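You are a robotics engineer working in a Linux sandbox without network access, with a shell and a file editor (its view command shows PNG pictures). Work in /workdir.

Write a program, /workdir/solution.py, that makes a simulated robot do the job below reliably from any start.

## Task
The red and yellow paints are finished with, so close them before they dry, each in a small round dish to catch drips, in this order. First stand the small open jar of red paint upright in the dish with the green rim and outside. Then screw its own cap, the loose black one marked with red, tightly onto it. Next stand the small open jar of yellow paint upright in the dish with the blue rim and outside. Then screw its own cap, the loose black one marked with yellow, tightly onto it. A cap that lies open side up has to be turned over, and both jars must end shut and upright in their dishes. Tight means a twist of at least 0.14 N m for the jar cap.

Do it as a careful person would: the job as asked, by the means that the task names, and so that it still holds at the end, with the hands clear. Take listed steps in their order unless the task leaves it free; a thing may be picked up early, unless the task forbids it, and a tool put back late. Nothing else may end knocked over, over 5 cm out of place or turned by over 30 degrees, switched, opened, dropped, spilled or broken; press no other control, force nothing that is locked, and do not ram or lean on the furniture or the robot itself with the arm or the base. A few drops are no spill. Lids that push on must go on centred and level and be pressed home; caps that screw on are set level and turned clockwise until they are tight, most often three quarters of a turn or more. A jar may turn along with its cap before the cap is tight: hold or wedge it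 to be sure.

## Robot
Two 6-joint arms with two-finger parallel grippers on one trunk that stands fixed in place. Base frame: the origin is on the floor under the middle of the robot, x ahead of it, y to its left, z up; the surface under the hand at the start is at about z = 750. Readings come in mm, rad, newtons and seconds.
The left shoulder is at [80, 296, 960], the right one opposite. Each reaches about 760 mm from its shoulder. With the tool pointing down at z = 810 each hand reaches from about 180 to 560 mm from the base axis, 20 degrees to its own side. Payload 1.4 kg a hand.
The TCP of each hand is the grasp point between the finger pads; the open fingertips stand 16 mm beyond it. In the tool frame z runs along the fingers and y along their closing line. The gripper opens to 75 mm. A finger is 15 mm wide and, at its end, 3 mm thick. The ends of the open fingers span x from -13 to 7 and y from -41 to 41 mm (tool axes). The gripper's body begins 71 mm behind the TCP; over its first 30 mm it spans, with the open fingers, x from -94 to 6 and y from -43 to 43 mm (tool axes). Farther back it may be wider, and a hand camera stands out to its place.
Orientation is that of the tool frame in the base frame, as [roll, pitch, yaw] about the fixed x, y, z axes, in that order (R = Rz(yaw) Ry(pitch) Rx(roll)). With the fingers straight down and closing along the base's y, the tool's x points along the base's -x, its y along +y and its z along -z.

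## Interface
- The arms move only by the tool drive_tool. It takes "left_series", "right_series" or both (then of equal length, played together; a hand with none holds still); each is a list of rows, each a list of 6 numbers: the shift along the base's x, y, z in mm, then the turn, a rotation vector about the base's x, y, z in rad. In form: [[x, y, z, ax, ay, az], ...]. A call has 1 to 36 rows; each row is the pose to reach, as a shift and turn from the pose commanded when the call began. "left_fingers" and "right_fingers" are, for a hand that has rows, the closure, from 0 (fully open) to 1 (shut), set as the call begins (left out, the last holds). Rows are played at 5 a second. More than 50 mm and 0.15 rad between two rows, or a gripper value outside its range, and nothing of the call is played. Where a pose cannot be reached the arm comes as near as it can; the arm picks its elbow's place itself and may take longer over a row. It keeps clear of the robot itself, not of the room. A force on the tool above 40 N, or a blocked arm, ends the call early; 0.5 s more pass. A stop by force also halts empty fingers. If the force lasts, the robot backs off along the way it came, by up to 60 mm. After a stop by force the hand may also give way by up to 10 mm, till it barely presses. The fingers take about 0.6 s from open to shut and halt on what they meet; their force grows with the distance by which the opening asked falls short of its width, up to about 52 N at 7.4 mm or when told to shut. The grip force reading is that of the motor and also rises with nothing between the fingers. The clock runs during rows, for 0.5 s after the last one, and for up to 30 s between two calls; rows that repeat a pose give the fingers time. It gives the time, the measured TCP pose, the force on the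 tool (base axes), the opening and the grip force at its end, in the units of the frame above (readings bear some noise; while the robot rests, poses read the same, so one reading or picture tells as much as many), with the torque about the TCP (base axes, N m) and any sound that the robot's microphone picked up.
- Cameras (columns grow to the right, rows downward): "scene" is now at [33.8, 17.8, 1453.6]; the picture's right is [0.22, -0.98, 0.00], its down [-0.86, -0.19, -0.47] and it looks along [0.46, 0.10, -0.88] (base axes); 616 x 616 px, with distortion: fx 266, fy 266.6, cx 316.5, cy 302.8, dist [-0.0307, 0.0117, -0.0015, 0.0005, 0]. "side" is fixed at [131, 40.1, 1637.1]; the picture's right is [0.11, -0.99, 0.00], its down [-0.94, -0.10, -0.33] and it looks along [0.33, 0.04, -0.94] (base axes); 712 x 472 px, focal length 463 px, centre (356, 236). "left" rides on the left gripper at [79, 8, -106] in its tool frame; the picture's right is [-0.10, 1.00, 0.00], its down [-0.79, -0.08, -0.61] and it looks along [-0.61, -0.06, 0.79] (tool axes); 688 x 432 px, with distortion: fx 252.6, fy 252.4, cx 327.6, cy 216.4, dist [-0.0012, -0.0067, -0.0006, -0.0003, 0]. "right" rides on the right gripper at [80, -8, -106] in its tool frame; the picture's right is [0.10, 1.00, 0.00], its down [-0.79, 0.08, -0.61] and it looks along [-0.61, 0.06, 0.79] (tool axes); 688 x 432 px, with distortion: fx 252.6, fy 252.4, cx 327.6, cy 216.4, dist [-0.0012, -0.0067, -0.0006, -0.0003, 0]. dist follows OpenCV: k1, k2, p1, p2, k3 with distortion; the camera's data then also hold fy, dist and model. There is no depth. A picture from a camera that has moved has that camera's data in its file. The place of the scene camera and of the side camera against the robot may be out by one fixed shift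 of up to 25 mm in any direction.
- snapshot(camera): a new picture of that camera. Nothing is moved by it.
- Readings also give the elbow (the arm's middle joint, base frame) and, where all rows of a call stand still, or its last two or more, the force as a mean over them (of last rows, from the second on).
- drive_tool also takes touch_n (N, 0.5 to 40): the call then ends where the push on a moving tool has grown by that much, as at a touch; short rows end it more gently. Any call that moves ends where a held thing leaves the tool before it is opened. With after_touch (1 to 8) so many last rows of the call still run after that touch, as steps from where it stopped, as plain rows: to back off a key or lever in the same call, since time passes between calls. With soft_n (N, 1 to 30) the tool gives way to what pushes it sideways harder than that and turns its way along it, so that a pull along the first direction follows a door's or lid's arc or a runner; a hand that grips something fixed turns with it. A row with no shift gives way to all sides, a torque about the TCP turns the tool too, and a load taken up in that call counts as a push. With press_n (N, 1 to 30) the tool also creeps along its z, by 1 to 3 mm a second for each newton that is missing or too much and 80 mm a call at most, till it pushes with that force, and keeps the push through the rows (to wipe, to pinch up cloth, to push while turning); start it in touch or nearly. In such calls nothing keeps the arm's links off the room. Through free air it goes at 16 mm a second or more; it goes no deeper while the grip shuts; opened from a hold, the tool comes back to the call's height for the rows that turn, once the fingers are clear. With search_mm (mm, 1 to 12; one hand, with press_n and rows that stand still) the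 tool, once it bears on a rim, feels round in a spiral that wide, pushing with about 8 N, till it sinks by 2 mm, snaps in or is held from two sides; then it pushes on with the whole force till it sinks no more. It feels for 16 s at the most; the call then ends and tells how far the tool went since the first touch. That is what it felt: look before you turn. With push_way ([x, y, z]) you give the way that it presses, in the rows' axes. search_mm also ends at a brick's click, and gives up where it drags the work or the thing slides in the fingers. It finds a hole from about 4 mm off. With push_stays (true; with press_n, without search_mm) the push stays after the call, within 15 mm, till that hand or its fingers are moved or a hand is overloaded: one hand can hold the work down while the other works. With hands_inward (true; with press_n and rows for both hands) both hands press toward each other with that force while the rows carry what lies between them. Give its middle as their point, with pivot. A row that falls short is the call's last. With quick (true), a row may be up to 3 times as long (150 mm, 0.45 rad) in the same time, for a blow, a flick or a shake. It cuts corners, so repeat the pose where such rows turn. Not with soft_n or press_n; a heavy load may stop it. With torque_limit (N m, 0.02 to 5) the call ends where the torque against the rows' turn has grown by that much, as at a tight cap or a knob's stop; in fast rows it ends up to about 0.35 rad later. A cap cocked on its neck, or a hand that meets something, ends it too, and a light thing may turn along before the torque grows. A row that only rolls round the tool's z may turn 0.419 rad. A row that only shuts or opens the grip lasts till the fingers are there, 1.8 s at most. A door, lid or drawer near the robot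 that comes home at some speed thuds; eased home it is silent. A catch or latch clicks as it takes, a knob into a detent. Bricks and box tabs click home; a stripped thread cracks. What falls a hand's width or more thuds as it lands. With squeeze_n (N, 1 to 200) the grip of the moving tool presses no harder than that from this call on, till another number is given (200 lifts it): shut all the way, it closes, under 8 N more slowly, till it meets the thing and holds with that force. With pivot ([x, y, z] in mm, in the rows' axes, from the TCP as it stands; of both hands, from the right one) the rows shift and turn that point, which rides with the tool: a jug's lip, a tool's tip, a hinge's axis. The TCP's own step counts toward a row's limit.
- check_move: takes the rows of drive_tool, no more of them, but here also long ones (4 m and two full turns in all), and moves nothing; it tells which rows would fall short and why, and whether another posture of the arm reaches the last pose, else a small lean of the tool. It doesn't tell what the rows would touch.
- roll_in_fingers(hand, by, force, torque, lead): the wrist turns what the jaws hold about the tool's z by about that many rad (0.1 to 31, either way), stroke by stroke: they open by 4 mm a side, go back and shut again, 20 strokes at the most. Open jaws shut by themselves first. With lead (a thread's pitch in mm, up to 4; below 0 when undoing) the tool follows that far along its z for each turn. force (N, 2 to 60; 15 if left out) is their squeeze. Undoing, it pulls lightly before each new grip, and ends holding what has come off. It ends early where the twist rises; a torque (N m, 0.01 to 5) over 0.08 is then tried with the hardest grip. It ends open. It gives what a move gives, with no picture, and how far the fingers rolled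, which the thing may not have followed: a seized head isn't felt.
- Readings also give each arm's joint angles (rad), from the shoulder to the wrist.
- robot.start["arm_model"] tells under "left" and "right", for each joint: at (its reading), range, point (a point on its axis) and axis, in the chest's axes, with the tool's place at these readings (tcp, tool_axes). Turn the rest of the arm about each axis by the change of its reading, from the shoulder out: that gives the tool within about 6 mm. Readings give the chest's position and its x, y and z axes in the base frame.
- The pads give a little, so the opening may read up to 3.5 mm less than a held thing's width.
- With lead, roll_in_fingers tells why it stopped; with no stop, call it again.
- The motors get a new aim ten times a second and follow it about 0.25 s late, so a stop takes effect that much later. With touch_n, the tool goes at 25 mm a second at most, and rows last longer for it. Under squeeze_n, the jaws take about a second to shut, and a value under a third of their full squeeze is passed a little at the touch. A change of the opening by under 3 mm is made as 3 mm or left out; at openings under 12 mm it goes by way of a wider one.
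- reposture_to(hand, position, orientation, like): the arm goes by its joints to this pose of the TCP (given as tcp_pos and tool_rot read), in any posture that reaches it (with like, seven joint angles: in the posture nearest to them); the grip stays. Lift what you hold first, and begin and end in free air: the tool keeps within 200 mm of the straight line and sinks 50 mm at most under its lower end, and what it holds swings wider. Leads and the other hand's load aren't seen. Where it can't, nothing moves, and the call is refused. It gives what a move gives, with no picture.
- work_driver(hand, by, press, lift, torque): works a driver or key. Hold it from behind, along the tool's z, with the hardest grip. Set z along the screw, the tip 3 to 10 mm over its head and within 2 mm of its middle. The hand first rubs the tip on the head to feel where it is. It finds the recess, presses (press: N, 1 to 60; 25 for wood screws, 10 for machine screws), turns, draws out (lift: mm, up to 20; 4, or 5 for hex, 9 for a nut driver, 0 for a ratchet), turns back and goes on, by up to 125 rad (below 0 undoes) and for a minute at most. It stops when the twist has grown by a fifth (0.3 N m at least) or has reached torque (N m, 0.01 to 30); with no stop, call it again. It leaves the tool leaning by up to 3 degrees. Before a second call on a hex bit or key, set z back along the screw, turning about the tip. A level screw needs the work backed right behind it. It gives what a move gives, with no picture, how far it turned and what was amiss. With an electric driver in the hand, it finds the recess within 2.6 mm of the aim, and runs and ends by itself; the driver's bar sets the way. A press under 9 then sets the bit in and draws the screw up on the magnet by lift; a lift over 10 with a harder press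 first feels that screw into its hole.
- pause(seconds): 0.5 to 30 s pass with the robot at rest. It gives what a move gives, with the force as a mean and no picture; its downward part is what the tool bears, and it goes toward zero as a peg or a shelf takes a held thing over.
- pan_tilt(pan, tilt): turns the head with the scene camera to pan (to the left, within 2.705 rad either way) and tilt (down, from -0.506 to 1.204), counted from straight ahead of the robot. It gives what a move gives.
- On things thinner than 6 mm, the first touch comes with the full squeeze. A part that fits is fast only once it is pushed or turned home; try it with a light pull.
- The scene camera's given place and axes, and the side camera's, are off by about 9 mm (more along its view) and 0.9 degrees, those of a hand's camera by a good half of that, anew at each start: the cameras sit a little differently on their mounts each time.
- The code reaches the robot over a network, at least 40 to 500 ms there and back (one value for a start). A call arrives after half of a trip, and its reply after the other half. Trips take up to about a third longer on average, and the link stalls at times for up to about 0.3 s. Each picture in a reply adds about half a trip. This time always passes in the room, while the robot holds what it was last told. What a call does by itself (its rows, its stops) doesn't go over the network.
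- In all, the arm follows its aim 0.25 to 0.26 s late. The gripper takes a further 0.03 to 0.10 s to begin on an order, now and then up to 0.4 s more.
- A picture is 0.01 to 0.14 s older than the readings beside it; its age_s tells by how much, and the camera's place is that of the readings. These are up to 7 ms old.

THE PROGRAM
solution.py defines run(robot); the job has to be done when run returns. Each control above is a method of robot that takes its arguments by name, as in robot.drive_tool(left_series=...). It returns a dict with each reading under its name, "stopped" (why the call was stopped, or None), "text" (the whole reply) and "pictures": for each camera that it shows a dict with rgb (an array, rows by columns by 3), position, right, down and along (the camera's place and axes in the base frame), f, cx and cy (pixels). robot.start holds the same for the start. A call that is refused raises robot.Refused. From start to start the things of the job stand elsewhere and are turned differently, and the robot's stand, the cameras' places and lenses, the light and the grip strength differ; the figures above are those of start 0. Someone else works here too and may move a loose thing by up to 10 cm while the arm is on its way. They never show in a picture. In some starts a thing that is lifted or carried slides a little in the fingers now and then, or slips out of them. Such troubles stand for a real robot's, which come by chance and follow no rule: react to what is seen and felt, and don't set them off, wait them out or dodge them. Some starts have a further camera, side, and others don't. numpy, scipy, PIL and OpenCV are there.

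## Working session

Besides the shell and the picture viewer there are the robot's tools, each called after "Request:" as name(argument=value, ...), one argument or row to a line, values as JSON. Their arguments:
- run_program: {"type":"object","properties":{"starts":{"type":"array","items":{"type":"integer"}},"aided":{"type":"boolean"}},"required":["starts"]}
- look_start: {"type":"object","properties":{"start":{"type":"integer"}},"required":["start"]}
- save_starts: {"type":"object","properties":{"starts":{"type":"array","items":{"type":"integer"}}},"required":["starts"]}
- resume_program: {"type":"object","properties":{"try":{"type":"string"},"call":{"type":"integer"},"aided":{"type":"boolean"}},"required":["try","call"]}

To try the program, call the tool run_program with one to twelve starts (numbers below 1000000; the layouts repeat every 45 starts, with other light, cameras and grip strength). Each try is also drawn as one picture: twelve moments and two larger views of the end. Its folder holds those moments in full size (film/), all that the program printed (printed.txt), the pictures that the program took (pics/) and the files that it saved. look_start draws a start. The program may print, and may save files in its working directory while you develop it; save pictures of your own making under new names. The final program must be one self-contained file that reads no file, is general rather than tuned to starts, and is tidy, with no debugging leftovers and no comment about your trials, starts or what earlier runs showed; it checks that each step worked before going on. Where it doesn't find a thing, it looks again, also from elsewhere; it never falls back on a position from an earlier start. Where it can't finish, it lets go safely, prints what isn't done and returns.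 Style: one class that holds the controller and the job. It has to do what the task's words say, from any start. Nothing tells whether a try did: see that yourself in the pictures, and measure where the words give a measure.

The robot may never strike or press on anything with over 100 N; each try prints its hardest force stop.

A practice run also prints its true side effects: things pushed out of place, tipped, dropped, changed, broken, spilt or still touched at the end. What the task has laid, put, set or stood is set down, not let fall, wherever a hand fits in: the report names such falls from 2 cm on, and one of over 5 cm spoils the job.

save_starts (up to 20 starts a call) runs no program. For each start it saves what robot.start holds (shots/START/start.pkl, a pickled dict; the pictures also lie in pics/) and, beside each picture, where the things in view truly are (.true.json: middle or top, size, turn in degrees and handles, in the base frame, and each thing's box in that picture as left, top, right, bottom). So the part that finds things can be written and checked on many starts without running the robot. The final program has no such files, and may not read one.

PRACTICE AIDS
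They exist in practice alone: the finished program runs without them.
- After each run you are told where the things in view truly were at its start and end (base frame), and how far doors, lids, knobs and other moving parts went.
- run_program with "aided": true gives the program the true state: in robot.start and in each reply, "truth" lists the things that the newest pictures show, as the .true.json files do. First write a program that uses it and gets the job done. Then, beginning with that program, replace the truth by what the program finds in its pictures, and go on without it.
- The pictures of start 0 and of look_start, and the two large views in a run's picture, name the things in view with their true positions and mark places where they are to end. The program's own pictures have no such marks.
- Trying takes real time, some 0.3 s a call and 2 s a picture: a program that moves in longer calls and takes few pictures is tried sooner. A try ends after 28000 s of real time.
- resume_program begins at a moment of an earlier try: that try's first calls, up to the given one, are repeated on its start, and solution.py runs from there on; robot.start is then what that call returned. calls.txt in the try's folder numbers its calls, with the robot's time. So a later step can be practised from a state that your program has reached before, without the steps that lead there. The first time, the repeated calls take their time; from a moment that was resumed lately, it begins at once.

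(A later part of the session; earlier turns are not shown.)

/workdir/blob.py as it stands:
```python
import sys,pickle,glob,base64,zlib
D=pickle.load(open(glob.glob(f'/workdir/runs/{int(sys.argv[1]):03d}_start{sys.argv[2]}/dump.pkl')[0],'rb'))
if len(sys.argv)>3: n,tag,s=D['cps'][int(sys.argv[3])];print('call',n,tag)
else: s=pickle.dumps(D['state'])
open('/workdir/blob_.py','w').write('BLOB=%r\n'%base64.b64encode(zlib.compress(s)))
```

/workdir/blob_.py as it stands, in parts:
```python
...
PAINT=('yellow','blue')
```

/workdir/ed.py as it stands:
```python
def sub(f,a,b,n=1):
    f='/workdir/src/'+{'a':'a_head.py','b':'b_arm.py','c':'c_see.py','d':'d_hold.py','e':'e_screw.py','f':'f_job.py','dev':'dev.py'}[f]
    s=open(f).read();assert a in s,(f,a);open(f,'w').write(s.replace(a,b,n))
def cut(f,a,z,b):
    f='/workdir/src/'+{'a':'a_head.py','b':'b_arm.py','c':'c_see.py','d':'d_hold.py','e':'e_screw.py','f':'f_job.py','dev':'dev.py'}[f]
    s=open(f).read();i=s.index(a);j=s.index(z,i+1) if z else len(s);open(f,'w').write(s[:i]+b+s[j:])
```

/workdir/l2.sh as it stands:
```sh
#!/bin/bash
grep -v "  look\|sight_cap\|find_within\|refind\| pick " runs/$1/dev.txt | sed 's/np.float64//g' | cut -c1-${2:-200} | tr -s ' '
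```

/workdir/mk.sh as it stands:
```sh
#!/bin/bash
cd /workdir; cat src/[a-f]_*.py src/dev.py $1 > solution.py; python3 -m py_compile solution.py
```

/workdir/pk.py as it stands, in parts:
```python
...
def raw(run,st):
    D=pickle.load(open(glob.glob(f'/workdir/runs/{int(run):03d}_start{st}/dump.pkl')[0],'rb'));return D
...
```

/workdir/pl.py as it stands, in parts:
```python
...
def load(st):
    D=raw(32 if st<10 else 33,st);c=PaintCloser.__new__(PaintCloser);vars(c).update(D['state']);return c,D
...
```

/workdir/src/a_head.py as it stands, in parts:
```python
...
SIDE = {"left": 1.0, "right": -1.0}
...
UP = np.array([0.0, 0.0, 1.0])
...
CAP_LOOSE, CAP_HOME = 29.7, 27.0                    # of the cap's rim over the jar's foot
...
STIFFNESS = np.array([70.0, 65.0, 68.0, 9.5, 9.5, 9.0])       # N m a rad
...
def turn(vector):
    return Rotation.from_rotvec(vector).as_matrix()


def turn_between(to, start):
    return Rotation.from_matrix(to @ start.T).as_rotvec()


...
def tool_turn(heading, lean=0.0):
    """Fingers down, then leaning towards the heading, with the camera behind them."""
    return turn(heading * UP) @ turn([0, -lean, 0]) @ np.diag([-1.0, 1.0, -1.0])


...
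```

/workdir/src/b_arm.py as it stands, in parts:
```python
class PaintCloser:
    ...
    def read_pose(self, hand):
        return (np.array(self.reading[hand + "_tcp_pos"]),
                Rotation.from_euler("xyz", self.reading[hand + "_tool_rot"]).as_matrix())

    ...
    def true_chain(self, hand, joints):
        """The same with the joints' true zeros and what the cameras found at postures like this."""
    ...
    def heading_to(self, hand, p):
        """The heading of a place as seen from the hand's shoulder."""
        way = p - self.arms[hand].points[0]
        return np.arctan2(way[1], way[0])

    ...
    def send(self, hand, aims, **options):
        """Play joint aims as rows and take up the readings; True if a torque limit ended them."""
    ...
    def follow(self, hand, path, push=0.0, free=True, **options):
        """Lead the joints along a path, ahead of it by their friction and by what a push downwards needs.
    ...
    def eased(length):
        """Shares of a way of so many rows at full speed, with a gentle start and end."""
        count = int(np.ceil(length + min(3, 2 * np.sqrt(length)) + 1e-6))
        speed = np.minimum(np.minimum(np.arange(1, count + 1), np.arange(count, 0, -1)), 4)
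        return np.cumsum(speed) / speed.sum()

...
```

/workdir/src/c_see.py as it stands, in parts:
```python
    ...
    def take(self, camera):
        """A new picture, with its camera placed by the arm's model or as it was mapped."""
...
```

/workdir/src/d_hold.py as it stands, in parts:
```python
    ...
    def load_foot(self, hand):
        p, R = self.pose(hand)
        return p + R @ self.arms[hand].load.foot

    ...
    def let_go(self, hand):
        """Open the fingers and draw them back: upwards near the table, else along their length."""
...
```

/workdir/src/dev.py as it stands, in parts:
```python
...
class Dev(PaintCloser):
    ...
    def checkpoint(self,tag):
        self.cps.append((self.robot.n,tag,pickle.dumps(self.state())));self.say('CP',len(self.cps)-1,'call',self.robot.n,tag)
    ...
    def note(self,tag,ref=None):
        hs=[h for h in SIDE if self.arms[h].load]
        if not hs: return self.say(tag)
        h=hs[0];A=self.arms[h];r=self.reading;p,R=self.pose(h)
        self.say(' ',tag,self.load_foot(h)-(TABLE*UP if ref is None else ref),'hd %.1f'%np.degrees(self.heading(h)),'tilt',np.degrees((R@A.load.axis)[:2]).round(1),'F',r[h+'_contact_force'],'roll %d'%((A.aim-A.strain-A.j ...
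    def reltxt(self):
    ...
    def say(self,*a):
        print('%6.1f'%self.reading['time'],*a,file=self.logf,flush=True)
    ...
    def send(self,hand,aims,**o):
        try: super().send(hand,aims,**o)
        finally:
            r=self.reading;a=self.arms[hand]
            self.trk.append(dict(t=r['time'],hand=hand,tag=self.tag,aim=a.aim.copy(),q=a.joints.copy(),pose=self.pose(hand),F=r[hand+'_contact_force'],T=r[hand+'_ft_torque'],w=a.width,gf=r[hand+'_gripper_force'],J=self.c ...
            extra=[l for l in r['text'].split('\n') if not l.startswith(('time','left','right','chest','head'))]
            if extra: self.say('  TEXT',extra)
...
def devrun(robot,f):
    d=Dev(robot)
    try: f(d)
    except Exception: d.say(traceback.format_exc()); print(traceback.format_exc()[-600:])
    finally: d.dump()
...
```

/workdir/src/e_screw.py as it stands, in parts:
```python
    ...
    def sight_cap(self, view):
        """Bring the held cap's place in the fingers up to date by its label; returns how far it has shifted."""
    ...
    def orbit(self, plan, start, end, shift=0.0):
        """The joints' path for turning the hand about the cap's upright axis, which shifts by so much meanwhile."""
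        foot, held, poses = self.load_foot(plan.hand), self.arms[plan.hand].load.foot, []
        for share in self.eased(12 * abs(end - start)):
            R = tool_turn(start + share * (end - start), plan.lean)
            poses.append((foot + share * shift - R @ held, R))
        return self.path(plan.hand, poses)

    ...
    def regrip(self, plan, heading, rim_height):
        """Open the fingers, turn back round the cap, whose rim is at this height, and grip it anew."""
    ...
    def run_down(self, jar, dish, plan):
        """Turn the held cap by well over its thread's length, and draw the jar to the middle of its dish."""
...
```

```bash
cd /workdir && cat > x.py <<'EOF'
from pk import *
for st in (1,2,3):
  D=raw(39,st)
  for t in D['trk'][-17:]: print('%.1f'%t['t'],t['tag'],t['hand'],t['pose'][0].round(1),t['q'].round(2),((t['aim']-t['q'])*1000).round(),t['F'],t['T'],t['w'])
  print()
EOF
./py x.py; tail -22 runs/039_start1/calls.txt
```

```text
378.7 screw left [407.1  94.8 803.9] [0.43 0.81 1.4  0.99 1.54 0.38] [ -5. -11.  -2.   6.  -1.  -0.] [2.2, -1.6, -2.4] [-0.02, 0.06, 0.02] 46.2
380.2 screw left [405.6  98.7 803.8] [0.43 0.81 1.41 0.99 1.54 0.37] [ -4. -14.   1.   2.   7.  -5.] [4.7, -2.8, -1.2] [0.02, -0.02, 0.02] 46.2
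381.3 screw left [405.4  99.6 804.7] [0.43 0.8  1.41 0.99 1.54 0.37] [-2. -9. -2.  9.  9. -6.] [5.4, -2.5, -2.0] [-0.04, -0.02, 0.04] 46.2
383.8 screw left [404.5 101.1 804.8] [0.43 0.8  1.41 0.99 1.55 0.37] [-3. -9. -4.  4.  3. -5.] [2.0, -1.9, -0.3] [-0.02, 0.02, 0.05] 31.4
385.5 screw left [403.8 102.6 802. ] [0.43 0.81 1.42 0.99 1.55 0.37] [  -3.  140.   65. -108.   39.   -2.] [-1.6, -0.2, 27.7] [-0.1, -0.4, -0.03] 31.4
386.8 screw left [400.7 103.8 797.3] [0.43 0.82 1.43 0.99 1.55 0.37] [  -4.  167.   76. -133.   41.   -3.] [-0.7, 0.5, 32.8] [-0.11, -0.57, 0.03] 31.4
389.2 screw left [396.3 103.2 805.3] [0.43 0.81 1.41 1.02 1.53 0.32] [ 0.  1.  2. -6.  1. -1.] [3.3, -1.5, 0.2] [-0.01, 0.03, -0.05] 31.4
390.3 screw left [396.4 103.6 805.2] [0.43 0.81 1.41 1.02 1.53 0.32] [ 1.  0. -1.  0. -0.  1.] [0.9, 0.2, 1.1] [0.01, -0.02, -0.02] 31.4
391.8 screw left [396.4 103.7 805.2] [0.43 0.81 1.41 1.02 1.53 0.32] [ 1.  0. -1.  1. -0.  1.] [0.3, 0.6, -0.7] [0.0, 0.0, -0.01] 46.2
394.3 screw left [393.8 104.8 873. ] [0.43 0.72 1.28 1.25 1.53 0.32] [  0. -13. -14.   8.  -1.  -0.] [-0.5, -0.2, -2.5] [-0.04, 0.0, -0.03] 46.2
395.4 free_hands left [394.  104.8 873. ] [0.43 0.72 1.29 1.25 1.53 0.32] [ 0.  1. -2.  3. -1. -1.] [1.9, -0.9, 0.6] [0.01, 0.04, -0.03] 46.2
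396.6 free_hands left [394.  104.8 872.9] [0.43 0.72 1.28 1.25 1.53 0.32] [ 0. -1.  1. -0.  0. -1.] [1.5, -1.2, 0.1] [0.03, 0.03, -0.04] 46.2
397.7 free_hands left [394.  104.8 872.8] [0.43 0.72 1.28 1.25 1.53 0.32] [-0. -0. -0.  0. -0.  0.] [2.3, -0.9, 0.3] [-0.01, 0.0, -0.02] 46.2
399.0 free_hands left [394.  104.8 872.8] [0.43 0.72 1.28 1.25 1.53 0.32] [-0. -0. -0.  0. -0.  0.] [1.7, -0.7, 0.1] [-0.01, 0.0, -0.06] 46.2
400.1 free_hands left [393.8 105.2 872. ] [0.43 0.72 1.29 1.25 1.53 0.32] [ 1.  1. -5.  4. -0.  1.] [3.0, 0.1, -0.1] [0.04, 0.03, -0.02] 46.2
401.3 free_hands left [393.8 105.2 872. ] [0.43 0.72 1.29 1.25 1.53 0.32] [ 1.  1. -5.  4. -0.  1.] [2.7, -0.4, 0.3] [0.05, 0.03, -0.02] 46.2
405.7  left [230.8 400.  982.8] [-0.49 -0.13  1.94  1.39  1.55 -0.41] [ -9.  -9.  10.   2.   0. -12.] [2.2, 0.2, 1.0] [0.0, 0.01, 0.06] 46.2

440.8 screw left [397.7  82.5 803.1] [0.52 0.8  1.41 0.95 1.54 0.35] [ -3. -16.   9.  -6.   4.   4.] [1.4, -0.9, -0.4] [-0.03, 0.01, -0.04] 46.2
442.3 screw left [398.5  83.6 803.3] [0.52 0.8  1.41 0.95 1.54 0.33] [ -1. -15.   5.  -1.   3.   0.] [2.7, -3.8, -1.5] [0.03, 0.01, 0.03] 46.2
443.6 screw left [397.9  82.4 804. ] [0.52 0.8  1.41 0.95 1.54 0.34] [  1. -14.  -5.   4.  -2.   3.] [2.1, -0.3, -1.9] [-0.01, -0.02, 0.02] 46.2
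446.3 screw left [398.6  81.9 805.1] [0.52 0.8  1.41 0.95 1.54 0.35] [  2. -13.  -2.   2.  -1.   2.] [3.8, -1.9, 0.2] [0.03, 0.0, 0.0] 31.3
448.6 screw left [397.8  83.8 800.9] [0.52 0.81 1.41 0.95 1.55 0.34] [   3.  134.   67. -104.   37.    3.] [-0.7, 1.4, 28.2] [0.08, -0.15, 0.0] 31.3
450.2 screw left [395.6  85.2 796.1] [0.52 0.82 1.41 0.95 1.55 0.35] [   2.  158.   79. -130.   44.    1.] [1.3, -0.6, 32.5] [0.07, -0.2, -0.02] 31.3
453.2 screw left [389.9  86.6 805.5] [0.52 0.82 1.38 1.02 1.52 0.28] [ 1. -1.  5. -9.  0.  1.] [-0.9, 0.7, 0.3] [-0.03, -0.08, 0.01] 31.3
454.6 screw left [390.   86.8 805.4] [0.52 0.82 1.38 1.02 1.52 0.28] [ 1. -0. -0.  0. -0.  1.] [1.0, 0.5, 0.1] [-0.02, -0.06, 0.01] 31.3
456.4 screw left [389.9  86.7 805.4] [0.52 0.82 1.38 1.02 1.52 0.28] [ 0.  0. -0.  0. -0.  0.] [-0.1, 0.3, 0.6] [0.01, 0.0, 0.03] 46.2
459.1 screw left [388.2  87.  874.5] [0.52 0.74 1.24 1.24 1.52 0.28] [ -0. -11. -16.   7.  -0.  -0.] [0.9, -0.1, -2.4] [-0.01, -0.01, -0.02] 46.2
460.4 free_hands left [388.4  87.1 873.7] [0.52 0.74 1.25 1.24 1.52 0.28] [ 0. -1. -1.  2. -0.  0.] [4.1, -2.4, 1.1] [0.03, -0.04, -0.01] 46.2
461.9 free_hands left [388.3  87.  873.7] [0.52 0.74 1.25 1.24 1.52 0.28] [ 0. -1. -2.  3. -0.  0.] [3.5, -2.2, 0.8] [-0.01, 0.03, -0.04] 46.2
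463.3 free_hands left [388.3  86.9 873.6] [0.52 0.74 1.25 1.24 1.52 0.28] [-0. -0.  0.  0.  0. -0.] [2.5, -1.7, 1.0] [0.01, 0.0, 0.0] 46.2
464.7 free_hands left [388.3  86.9 873.6] [0.52 0.74 1.25 1.24 1.52 0.28] [-0. -0.  0.  0.  0. -0.] [3.6, -1.7, 0.9] [0.0, 0.03, 0.0] 46.2
466.2 free_hands left [388.2  86.9 873.5] [0.52 0.74 1.25 1.24 1.52 0.28] [-0.  0. -1.  1.  0. -0.] [2.5, -0.9, -0.1] [0.03, -0.01, -0.06] 46.2
467.8 free_hands left [388.2  86.9 873.5] [0.52 0.74 1.25 1.24 1.52 0.28] [-0.  0. -1.  1.  0. -0.] [1.6, -0.7, 0.3] [0.02, 0.03, -0.06] 46.2
472.6  left [229.9 399.7 980.9] [-0.45 -0.14  1.95  1.35  1.54 -0.44] [ -7. -10.   9.   2.  -0.  -5.] [2.4, 0.2, 0.8] [-0.01, 0.0, 0.04] 46.2

371.3 screw left [402.1  83.9 806.5] [ 0.65  0.7   1.59  0.88  1.56 -1.25] [ -2. -13.   5. -11.  -6. -12.] [0.7, 0.7, -1.4] [0.01, -0.01, 0.03] 45.6
377.1 screw left [403.1  83.6 807.8] [0.5  0.81 1.39 0.98 1.55 0.39] [ -4. -14.   8.  -5.   0.   3.] [3.0, -1.6, -1.0] [-0.04, 0.03, -0.05] 45.6
378.8 screw left [402.6  87.6 804.1] [0.5  0.81 1.41 0.96 1.55 0.38] [ -5. -13.   5.  -2.   1.  -8.] [3.7, -3.1, -0.7] [0.04, 0.01, 0.02] 45.6
381.2 screw left [402.5  88.3 804.2] [0.49 0.81 1.41 0.96 1.55 0.38] [ -4. -12.   3.  -3.   1.  -5.] [1.7, -1.9, 0.4] [0.05, 0.02, 0.03] 30.7
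382.8 screw left [400.4  90.5 799.8] [0.5  0.81 1.42 0.96 1.56 0.38] [  -5.  137.   66. -110.   36.   -6.] [0.4, 0.0, 28.2] [0.0, -0.21, 0.01] 30.7
384.0 screw left [399.   91.3 795.4] [0.5  0.83 1.41 0.96 1.56 0.38] [  -5.  154.   85. -144.   46.   -5.] [-0.5, -0.8, 31.3] [-0.05, -0.34, 0.01] 30.7
386.5 screw left [392.1  91.9 804.9] [0.5  0.81 1.4  1.01 1.54 0.32] [ 1.  3. -1. -4.  1. -1.] [4.2, -2.0, 0.4] [0.01, -0.02, 0.03] 30.7
387.5 screw left [392.   91.9 804.8] [0.5  0.82 1.4  1.01 1.54 0.32] [ 0. -2.  2. -2.  1.  0.] [-0.6, -0.9, -0.2] [0.0, 0.03, -0.01] 30.7
388.9 screw left [392.   91.9 804.8] [0.5  0.82 1.4  1.01 1.54 0.32] [ 0. -2.  2. -2.  1.  0.] [-0.1, -1.2, -0.7] [-0.04, 0.0, 0.01] 45.8
391.4 screw left [392.   91.1 872.8] [0.5  0.73 1.26 1.23 1.54 0.32] [ -1. -14. -13.  10.   0.  -1.] [1.1, -0.2, -1.9] [-0.01, -0.07, 0.01] 45.8
392.4 free_hands left [391.5  91.3 872.7] [0.5  0.73 1.26 1.23 1.53 0.32] [ 0. -2.  2. -3.  2.  3.] [0.2, -0.4, -1.2] [-0.02, 0.02, -0.01] 45.8
393.6 free_hands left [391.5  91.3 872.8] [0.5  0.73 1.26 1.23 1.53 0.32] [ 0. -2.  2. -4.  2.  3.] [-0.5, 0.0, 0.1] [0.0, 0.0, -0.04] 45.8
394.7 free_hands left [391.5  91.3 872.8] [0.5  0.73 1.26 1.23 1.53 0.32] [0. 0. 0. 0. 0. 0.] [-0.9, 0.3, -0.8] [-0.02, 0.02, 0.02] 45.8
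395.9 free_hands left [391.5  91.3 872.8] [0.5  0.73 1.26 1.23 1.53 0.32] [0. 0. 0. 0. 0. 0.] [-0.9, 0.2, -1.0] [0.04, 0.0, 0.03] 45.8
396.9 free_hands left [391.5  91.3 872.8] [0.5  0.73 1.26 1.23 1.53 0.32] [0. 0. 0. 0. 0. 0.] [-0.7, 0.8, 0.0] [0.02, 0.0, -0.01] 45.8
398.1 free_hands left [391.5  91.2 872.8] [0.5  0.73 1.26 1.23 1.53 0.32] [-0. -0.  0. -0.  0. -0.] [0.7, -0.4, -0.9] [-0.01, 0.0, -0.03] 45.8
402.7  left [228.8 401.  980.3] [-0.46 -0.15  1.97  1.35  1.56 -0.42] [ 1. -3. -2.  9.  4.  3.] [3.2, 0.9, 0.7] [0.0, -0.08, -0.02] 45.8

181 371.3 s drive_tool
182 372.8 s drive_tool
183 378.7 s drive_tool
184 378.9 s snapshot
185 380.2 s drive_tool
186 381.3 s drive_tool
187 383.8 s drive_tool
188 383.9 s snapshot
189 385.5 s drive_tool
190 386.8 s drive_tool
191 388.3 s drive_tool
192 389.2 s reposture_to
193 390.3 s drive_tool
194 391.8 s drive_tool
195 394.3 s drive_tool
196 395.4 s drive_tool
197 396.6 s drive_tool
198 397.7 s drive_tool
199 399.0 s drive_tool
200 400.1 s drive_tool
201 401.3 s drive_tool
202 405.7 s drive_tool
```

```bash
cd /workdir && python3 - <<'EOF'
from ed import *
sub('dev',"try: super().send(hand,aims,**o)","try: return super().send(hand,aims,**o)")
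EOF
cat > t15.py <<'EOF'
def run(robot):
    def f(d):
        jar,cap,dish=('jar',PAINT[0]),('cap',PAINT[0]),('dish',PAINT[1])
        hand=[h for h in SIDE if d.arms[h].load][0];arm=d.arms[hand]
        st=d.heading_to(hand,d.things[jar])
        plan=SimpleNamespace(hand=hand,lean=0.0,first=st+1.3,last=st-1.3)
        d.run_down(jar,dish,plan);d.checkpoint('down')
        mid=st
        for push,lim in TESTS:
            d.regrip(plan,mid+0.39,d.things[jar][2]+CAP_HOME)
            d.sight_cap(d.take(hand));d.note('before')
            path,still=d.orbit(plan,mid+.39,mid-.39),[arm.joints]*2
            d.follow(hand,still,push=0.75*push,free=False)
            d.follow(hand,still,push=push,free=False)
            p,R=d.read_pose(hand)
            d.say('TEST',push,lim,'F %.1f lag %.1f %.3f'%(d.reading[hand+'_contact_force'][2],np.linalg.norm(p-arm.aim_pose[0]),np.linalg.norm(turn_between(R,arm.aim_pose[1]))))
            try:
                r=d.follow(hand,path,push=push,free=False,**({'torque_limit':lim} if lim else {}));d.note('result %s'%r)
                if not r: d.follow(hand,path[-1:]*2,free=False)
            except Setback as e: d.note(str(e))
            d.sight_cap(d.take(hand));d.note('after')
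        d.let_go(hand)
    devrun(robot,f)
EOF
grep CP runs/039_start1/dev.txt; python3 blob.py 39 1 4; echo "PAINT=('red','green');TESTS=[(30,None),(33,None),(36,None),(27,0.16),(30,0.16),(33,0.16)]" >> blob_.py; ./mk.sh "blob_.py t15.py"
```

```text
  65.8 CP 0 call 32 stand_in_dish
 144.7 CP 1 call 75 ready_cap
 166.1 CP 2 call 84 hand_over
 243.9 CP 3 call 124 put_on
 285.8 CP 4 call 141 screw
 394.3 CP 5 call 195 free_hands
 396.6 CP 6 call 197 free_hands
 399.0 CP 7 call 199 free_hands
call 141 screw
```

Request:
resume_program(
  try="039_start1",
  call=141,
  aided=true,
)

```text
start 1: the program ran to its end; ended at 498 s after 131 calls; force stops 1, the hardest at 42 N; side effects: none; picture: runs/040_start1/film.png
truly, at the start (base frame, mm): 
truly, at the end (base frame, mm): paint jar middle [378.0, 127.0, 776.0], turned 23.0 degrees; mixing dish middle [389.0, 120.0, 765.0], turned 47.0 degrees; paint jar middle [653.0, -65.0, 768.0], turned -90.0 degrees; mixing dish middle [331.0, -142.0, 765.0], turned -130.0 degrees; jar cap middle [378.0, 127.0, 791.0], turned -103.0 degrees; crayon middle [580.0, 157.0, 754.0], turned 2.0 degrees; crayon middle [586.0, 133.0, 754.0], turned -2.0 degrees; crayon middle [586.0, 181.0, 754.0], turned -4.0 degrees; crayon middle [580.0, 205.0, 754.0], turned 3.0 degrees; number block middle [549.0, 280.0, 767.0], turned -93.0 degrees; jar cap middle [613.0, 44.0, 756.0], turned 30.0 degrees; number block middle [545.0, 342.0, 767.0], turned -78.0 degrees; letter block middle [610.0, 286.0, 767.0], turned -86.0 degrees; jar cap middle [660.0, 56.0, 756.0], turned -40.0 degrees; paint jar middle [620.0, -65.0, 768.0], turned -90.0 degrees; jar cap middle [569.0, -126.0, 783.0], turned -55.0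 degrees
```

```bash
cd /workdir; ./l2.sh 040_start1 | grep -v "TEXT\|before"
```

```text
 313.3 turned False [408.25 86.06 36.76] hd -106.0 tilt [0.1 1.4] F [4.3, -3.4, 8.6] roll -5 30.8 
 314.6 after [406.49 92.16 38.63] hd -105.8 tilt [0.5 0.2] F [-0.9, -0.9, -2.6] roll -5 30.8 v2 REL 56 c 402,108,794 y-24 t0 i 406,112,765 y50 t0 j 402,108,777 y-80 t0
 346.0 turned False [404. 93.79 34.62] hd -105.7 tilt [1.2 0.3] F [2.7, -1.3, 8.8] roll -9 31.1 
 347.3 after [405.89 96. 36.24] hd -105.8 tilt [ 0.5 -0.3] F [2.6, -2.2, 0.3] roll -7 31.1 v5 REL -86 c 402,113,792 y-173 t0 i 406,112,765 y50 t0 j 402,113,776 y-87 t0
 372.8 turned False [407.75 93.67 35.07] hd -105.6 tilt [0.1 0.5] F [2.9, -1.5, 10.0] roll -10 31.4 
 374.0 after [406.43 95.96 36.74] hd -105.7 tilt [ 0.2 -0.3] F [2.0, -2.1, -1.5] roll -11 31.4 v8 REL -107 c 403,114,792 y38 t0 i 406,112,765 y50 t0 j 403,114,777 y145 t0
 374.0 CP 0 call 43 down
 390.1 TEST 30 None F 31.2 lag 76.5 0.100
 393.6 result False [400.99 100.63 27.95] hd -52.6 tilt [ 1.7 -0. ] F [-1.5, 0.4, 31.5] roll -21 31.1 
 395.3 after [405.08 99.6 35.67] hd -53.8 tilt [ 0.6 -0.2] F [0.5, 0.8, -2.6] roll -5 31.1 v11 REL -126 c 401,117,792 y-6 t0 i 406,112,765 y50 t0 j 401,117,777 y120 t0
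 414.7 TEST 33 None F 32.1 lag 83.8 0.107
 417.1 the left arm stopped in row 5 (left hand): the arm was blocked; the commanded pose is now the measured one [396.12 105.18 35.51] hd -14.1 tilt [ 2.7 -0.4] F [1.1, 0.3, 0.6] roll -1 30.5 
 417.1 after [396.62 105.8 35.96] hd -14.1 tilt [ 2.7 -0.4] F [1.1, 0.3, 0.6] roll 0 30.5 v14 REL -126 c 393,122,792 y-11 t3 i 403,114,765 y50 t0 j 392,122,777 y115 t3
 435.8 TEST 36 None F 36.5 lag 86.0 0.110
 438.0 the left arm stopped in row 3 (left hand): the force on the tool passed its limit at 42 N (the readings are from after the stop); the commanded pose is now the measured one [388.71 108.76 35
 438.0 after [388.96 109.08 35.19] hd -10.3 tilt [ 2.1 -0.5] F [4.2, -1.6, 0.3] roll 0 31.1 v17 REL -126 c 386,125,792 y-12 t2 i 397,118,765 y48 t0 j 385,125,776 y114 t2
 449.4 TEST 27 0.16 F 28.2 lag 65.1 0.084
 454.9 result False [385.04 108.74 32.49] hd -52.4 tilt [0.7 0.3] F [1.7, -0.3, 29.1] roll -22 31.1 
 456.3 after [388.09 108.27 35.77] hd -53.8 tilt [0. 0.2] F [1.1, 0.1, -2.7] roll -2 31.1 v20 REL -126 c 384,125,791 y-56 t0 i 396,118,765 y46 t0 j 384,125,776 y70 t0
 472.1 TEST 30 0.16 F 33.0 lag 77.7 0.116
 475.6 result False [383.48 110.51 28.64] hd -52.4 tilt [1.4 0.4] F [1.7, -0.1, 30.4] roll -23 30.5 
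 477.1 after [387.68 108.32 35.34] hd -53.7 tilt [0.1 0.1] F [1.4, -0.5, -1.0] roll -9 30.5 v23 REL -126 c 384,125,791 y-101 t0 i 396,117,765 y44 t0 j 384,125,776 y25 t0
 490.8 TEST 33 0.16 F 34.4 lag 77.3 0.102
 492.9 result True [381.6 111.2 35.7] hd -10.3 tilt [ 1.8 -0.2] F [1.4, 0.2, -0.3] roll -1 31.1 
 492.9 after [381.92 111.11 35.89] hd -10.3 tilt [ 1.9 -0.2] F [1.4, 0.2, -0.3] roll 0 31.1 v26 REL -126 c 378,127,792 y-103 t2 i 389,120,765 y47 t0 j 378,127,776 y23 t2
```

```bash
cd /workdir && cat > t16.py <<'EOF'
def run(robot):
    def f(d):
        jar,cap,dish=('jar',PAINT[0]),('cap',PAINT[0]),('dish',PAINT[1])
        hand=[h for h in SIDE if d.arms[h].load][0];arm=d.arms[hand]
        mid=d.heading_to(hand,d.things[jar])
        plan=SimpleNamespace(hand=hand,lean=0.0,first=mid+1.3,last=mid-1.3)
        def go(poses,force):
            # force: 3-vector exerted by the tool
            path=d.path(hand,poses);aims=[]
            for q in path:
                arm.strain=(np.array(force)/1000)@d.true_chain(hand,q)[2][:3]/STIFFNESS;aims.append(q+arm.strain)
            d.send(hand,aims+aims[-1:])
        def poses(foot,h0,h1,tilt,n):
            out=[]
            for s in d.eased(n):
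                R=tool_turn(h0+s*(h1-h0))@turn(np.radians(tilt));out.append((foot-R@arm.load.foot,R))
            return out
        def trial(h0,h1,push,tilt=(0,0,0),lat=(0,0),tag=''):
            d.regrip(plan,h0,d.things[jar][2]+CAP_HOME);d.sight_cap(d.take(hand));foot=d.load_foot(hand)
            F=[*lat,-push]
            go(poses(foot,h0,h0,tilt,0.3),[0,0,-0.7*push]);go(poses(foot,h0,h0,tilt,0.3),F)
            go(poses(foot,h0,h1,tilt,12*abs(h1-h0)),F);d.note('%s push %d tilt %s lat %s T %s'%(tag,push,tilt,lat,d.reading[hand+'_ft_torque']))
            d.sight_cap(d.take(hand));d.note('after')
            go(poses(foot,h1,h1,(0,0,0),0.3),[0,0,0])
        # lateral drag
        d.regrip(plan,mid,d.things[jar][2]+CAP_HOME);foot=d.load_foot(hand);side=turn(mid*UP)[:,1]
        go(poses(foot,mid,mid,(0,0,0),0.3),[0,0,-15])
        for s in (3,6,9,12,15,0,-3,-6,-9,-12,-15,0):
            go(poses(foot,mid,mid,(0,0,0),0.3),s*side-20*UP);d.sight_cap(d.take(hand));d.say('drag',s,'F %.1f'%(np.array(d.reading[hand+'_contact_force'])@side),d.reltxt())
            if abs((d.load_foot(hand)-foot)@side)>14: d.say('far')
        go(poses(d.things[dish]*[1,1,0]+foot*UP,mid,mid,(0,0,0),0.3),[0,0,0])
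        for tilt in ((0,0,0),(5,0,0),(-5,0,0),(0,5,0),(0,-5,0),(10,0,0)):
            trial(mid-.4,mid+.4,28,tag='undo')
            trial(mid+.9,mid-.9,20,tilt,tag='DO')
        d.let_go(hand)
    devrun(robot,f)
EOF
python3 blob.py 40 1 0; echo "PAINT=('red','green')" >> blob_.py; ./mk.sh "blob_.py t16.py"
```

```text
call 43 down
```

Request:
resume_program(
  try="040_start1",
  call=184,
  aided=true,
)

```text
start 1: the program ran to its end; ended at 649 s after 185 calls; force stops 0; side effects: dish was pushed out of place; picture: runs/041_start1/film.png
truly, at the start (base frame, mm): 
truly, at the end (base frame, mm): paint jar middle [373.0, 131.0, 776.0], turned 172.0 degrees; mixing dish middle [372.0, 118.0, 765.0], turned -59.0 degrees; paint jar middle [653.0, -65.0, 768.0], turned -90.0 degrees; mixing dish middle [331.0, -142.0, 765.0], turned -130.0 degrees; jar cap middle [373.0, 131.0, 791.0], turned 51.0 degrees; crayon middle [580.0, 157.0, 754.0], turned 2.0 degrees; crayon middle [586.0, 133.0, 754.0], turned -2.0 degrees; crayon middle [586.0, 181.0, 754.0], turned -4.0 degrees; crayon middle [580.0, 205.0, 754.0], turned 3.0 degrees; number block middle [549.0, 280.0, 767.0], turned -93.0 degrees; jar cap middle [613.0, 44.0, 756.0], turned 30.0 degrees; number block middle [545.0, 342.0, 767.0], turned -78.0 degrees; letter block middle [610.0, 286.0, 767.0], turned -86.0 degrees; jar cap middle [660.0, 56.0, 756.0], turned -40.0 degrees; paint jar middle [620.0, -65.0, 768.0], turned -90.0 degrees; jar cap middle [569.0, -126.0, 783.0], turned -55.0 degrees
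```

```bash
cd /workdir; ./l2.sh 041_start1 | grep -v "TEXT\|before"
```

```text
 390.2 drag 3 F -2.3 v1 REL -107 c 403,114,791 y38 t0 i 406,112,765 y50 t0 j 403,114,776 y145 t0
 391.7 drag 6 F -5.0 v2 REL -107 c 403,114,791 y38 t0 i 406,112,765 y50 t0 j 403,114,776 y145 t0
 393.2 drag 9 F -7.7 v3 REL -107 c 404,115,791 y38 t0 i 406,112,765 y50 t0 j 403,115,776 y145 t0
 394.8 drag 12 F -8.3 v4 REL -107 c 409,126,791 y38 t1 i 406,113,765 y50 t0 j 409,126,776 y145 t1
 394.8 far
 396.4 drag 15 F -10.1 v5 REL -107 c 410,126,791 y38 t1 i 406,113,765 y50 t0 j 410,126,776 y145 t1
 396.4 far
 398.2 drag 0 F 3.9 v6 REL -106 c 409,126,791 y39 t1 i 407,113,765 y50 t0 j 410,126,776 y145 t1
 399.8 drag -3 F 5.9 v7 REL -106 c 409,125,791 y39 t2 i 406,113,765 y50 t0 j 409,125,776 y145 t1
 401.3 drag -6 F 7.7 v8 REL -107 c 408,124,791 y38 t2 i 406,113,765 y50 t0 j 409,124,776 y145 t1
 402.8 drag -9 F 6.7 v9 REL -107 c 401,111,791 y38 t0 i 406,113,765 y50 t0 j 401,111,776 y145 t0
 404.4 drag -12 F 7.7 v10 REL -106 c 396,103,791 y39 t1 i 406,112,765 y50 t0 j 396,103,776 y145 t1
 404.4 far
 405.9 drag -15 F 12.9 v11 REL -106 c 396,102,791 y39 t1 i 406,112,765 y50 t0 j 396,102,776 y145 t0
 405.9 far
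 407.6 drag 0 F -2.8 v12 REL -107 c 397,103,791 y38 t1 i 406,112,765 y50 t0 j 397,102,776 y145 t1
 425.1 undo push 28 tilt (0, 0, 0) lat (0, 0) T [-0.1, -0.46, -0.08] [398.28 97.66 28.59] hd -9.4 tilt [ 0.5 -1.3] F [3.0, -0.6, 31.2] roll 14 31.4 
 425.1 after [398.39 97.87 28.66] hd -9.5 tilt [ 0.6 -1.3] F [3.0, -0.6, 31.2] roll 15 31.4 v15 REL -66 c 398,110,791 y83 t1 i 406,112,765 y50 t0 j 398,110,776 y149 t0
 446.6 DO push 20 tilt (0, 0, 0) lat (0, 0) T [-0.2, -0.34, 0.06] [400. 97.75 32.84] hd -81.6 tilt [ 0.7 -0.4] F [2.4, -0.3, 24.1] roll -20 31.4 
 446.6 after [398.7 97.61 33.04] hd -81.8 tilt [ 0.9 -0.5] F [2.4, -0.3, 24.1] roll -18 31.4 v18 REL -116 c 398,115,791 y-18 t1 i 406,112,765 y50 t0 j 397,115,776 y98 t0
 468.1 undo push 28 tilt (0, 0, 0) lat (0, 0) T [-0.04, -0.52, -0.07] [397.88 103.3 28.38] hd -9.3 tilt [ 0.9 -1. ] F [0.5, -0.3, 31.2] roll 12 31.1 
 468.1 after [398.03 103.47 28.78] hd -9.3 tilt [ 1. -1.1] F [0.5, -0.3, 31.2] roll 12 31.1 v21 REL -76 c 398,116,791 y26 t0 i 406,112,765 y50 t0 j 398,116,776 y102 t0
 488.0 DO push 20 tilt (5, 0, 0) lat (0, 0) T [-0.07, -0.53, 0.06] [398.85 101.79 33.86] hd -81.4 tilt [5.4 0.3] F [2.3, -1.5, 23.2] roll -23 30.8 
 488.0 after [398.05 101.42 33.97] hd -81.5 tilt [5.5 0.2] F [2.3, -1.5, 23.2] roll -22 30.8 v24 REL -122 c 396,120,792 y-75 t5 i 406,112,765 y49 t0 j 395,120,777 y47 t5
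 505.7 undo push 28 tilt (0, 0, 0) lat (0, 0) T [-0.12, -0.44, -0.12] [394.31 106.9 27.99] hd -9.9 tilt [ 1.2 -0.9] F [0.8, -0.6, 29.8] roll 22 30.5 
 505.7 after [394.73 106.84 28.18] hd -9.7 tilt [ 1.2 -0.9] F [0.8, -0.6, 29.8] roll 19 30.5 v27 REL -121 c 394,119,791 y-32 t0 i 406,112,765 y50 t0 j 394,119,776 y89 t0
 525.9 DO push 20 tilt (-5, 0, 0) lat (0, 0) T [-0.19, -0.16, 0.04] [402.81 91.96 33.33] hd -82.3 tilt [-5.2 1.9] F [2.8, -2.1, 23.9] roll -8 30.8 
 525.9 after [401.84 91.47 33.4 ] hd -82.3 tilt [-5.1 1.9] F [2.8, -2.1, 23.9] roll -11 30.8 v30 REL -121 c 402,107,792 y-133 t6 i 406,112,765 y50 t0 j 403,107,777 y-12 t6
 543.7 undo push 28 tilt (0, 0, 0) lat (0, 0) T [-0.16, -0.56, -0.16] [393.15 106.92 28.75] hd -9.8 tilt [ 1.1 -0.8] F [0.6, -1.5, 31.6] roll 18 31.1 
 543.7 after [393.33 107.34 29.09] hd -9.7 tilt [ 1.2 -0.9] F [0.6, -1.5, 31.6] roll 17 31.1 v33 REL -121 c 393,119,791 y-91 t0 i 405,113,765 y50 t0 j 393,119,776 y30 t0
 564.0 DO push 20 tilt (0, 5, 0) lat (0, 0) T [-0.28, -0.23, 0.04] [406.21 107.26 33.72] hd -82.1 tilt [-0.6 -5.3] F [3.5, -1.8, 22.9] roll -2 31.4 
 564.0 after [405.54 106.51 34.04] hd -82.2 tilt [-0.6 -5.4] F [3.5, -1.8, 22.9] roll -3 31.4 v36 REL -122 c 404,124,792 y167 t4 i 405,113,765 y49 t0 j 404,125,777 y-71 t4
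 582.2 undo push 28 tilt (0, 0, 0) lat (0, 0) T [-0.19, -0.62, -0.14] [397.15 109.84 28.1 ] hd -10.0 tilt [ 1.4 -1.2] F [-1.0, 0.5, 29.8] roll 19 31.4 
 582.2 after [397.15 110.14 28.16] hd -9.8 tilt [ 1.5 -1.1] F [-1.0, 0.5, 29.8] roll 16 31.4 v39 REL -122 c 397,122,791 y-150 t1 i 405,113,765 y50 t0 j 396,123,776 y-28 t0
 603.7 DO push 20 tilt (0, -5, 0) lat (0, 0) T [-0.04, -0.47, 0.04] [387.47 109.07 33.97] hd -81.5 tilt [2.2 4.5] F [0.2, -1.7, 24.4] roll -28 31.1 
 603.7 after [386.7 108.74 34.03] hd -81.6 tilt [2.3 4.5] F [0.2, -1.7, 24.4] roll -27 31.1 v42 REL -121 c 384,124,791 y109 t4 i 378,110,766 y-32 t3 j 384,123,776 y-130 t4
 621.4 undo push 28 tilt (0, 0, 0) lat (0, 0) T [-0.19, -0.44, -0.16] [389.33 110.77 28.18] hd -9.9 tilt [ 1.2 -1.1] F [2.0, -1.1, 30.7] roll 17 31.1 
 621.4 after [389.11 110.79 28.25] hd -9.8 tilt [ 1.1 -1.1] F [2.0, -1.1, 30.7] roll 16 31.1 v45 REL -121 c 388,123,791 y152 t0 i 381,114,765 y-34 t0 j 388,123,776 y-87 t0
 641.8 DO push 20 tilt (10, 0, 0) lat (0, 0) T [-0.06, -0.42, 0.02] [380.34 115.72 36.01] hd -80.7 tilt [12.7 -0.1] F [-1.2, 0.5, 23.7] roll -26 30.5 
 641.8 after [379.57 115.1 36.37] hd -80.7 tilt [12.8 -0.1] F [-1.2, 0.5, 23.7] roll -27 30.5 v48 REL -120 c 377,132,793 y53 t13 i 372,118,765 y-59 t0 j 374,132,778 y173 t12
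```

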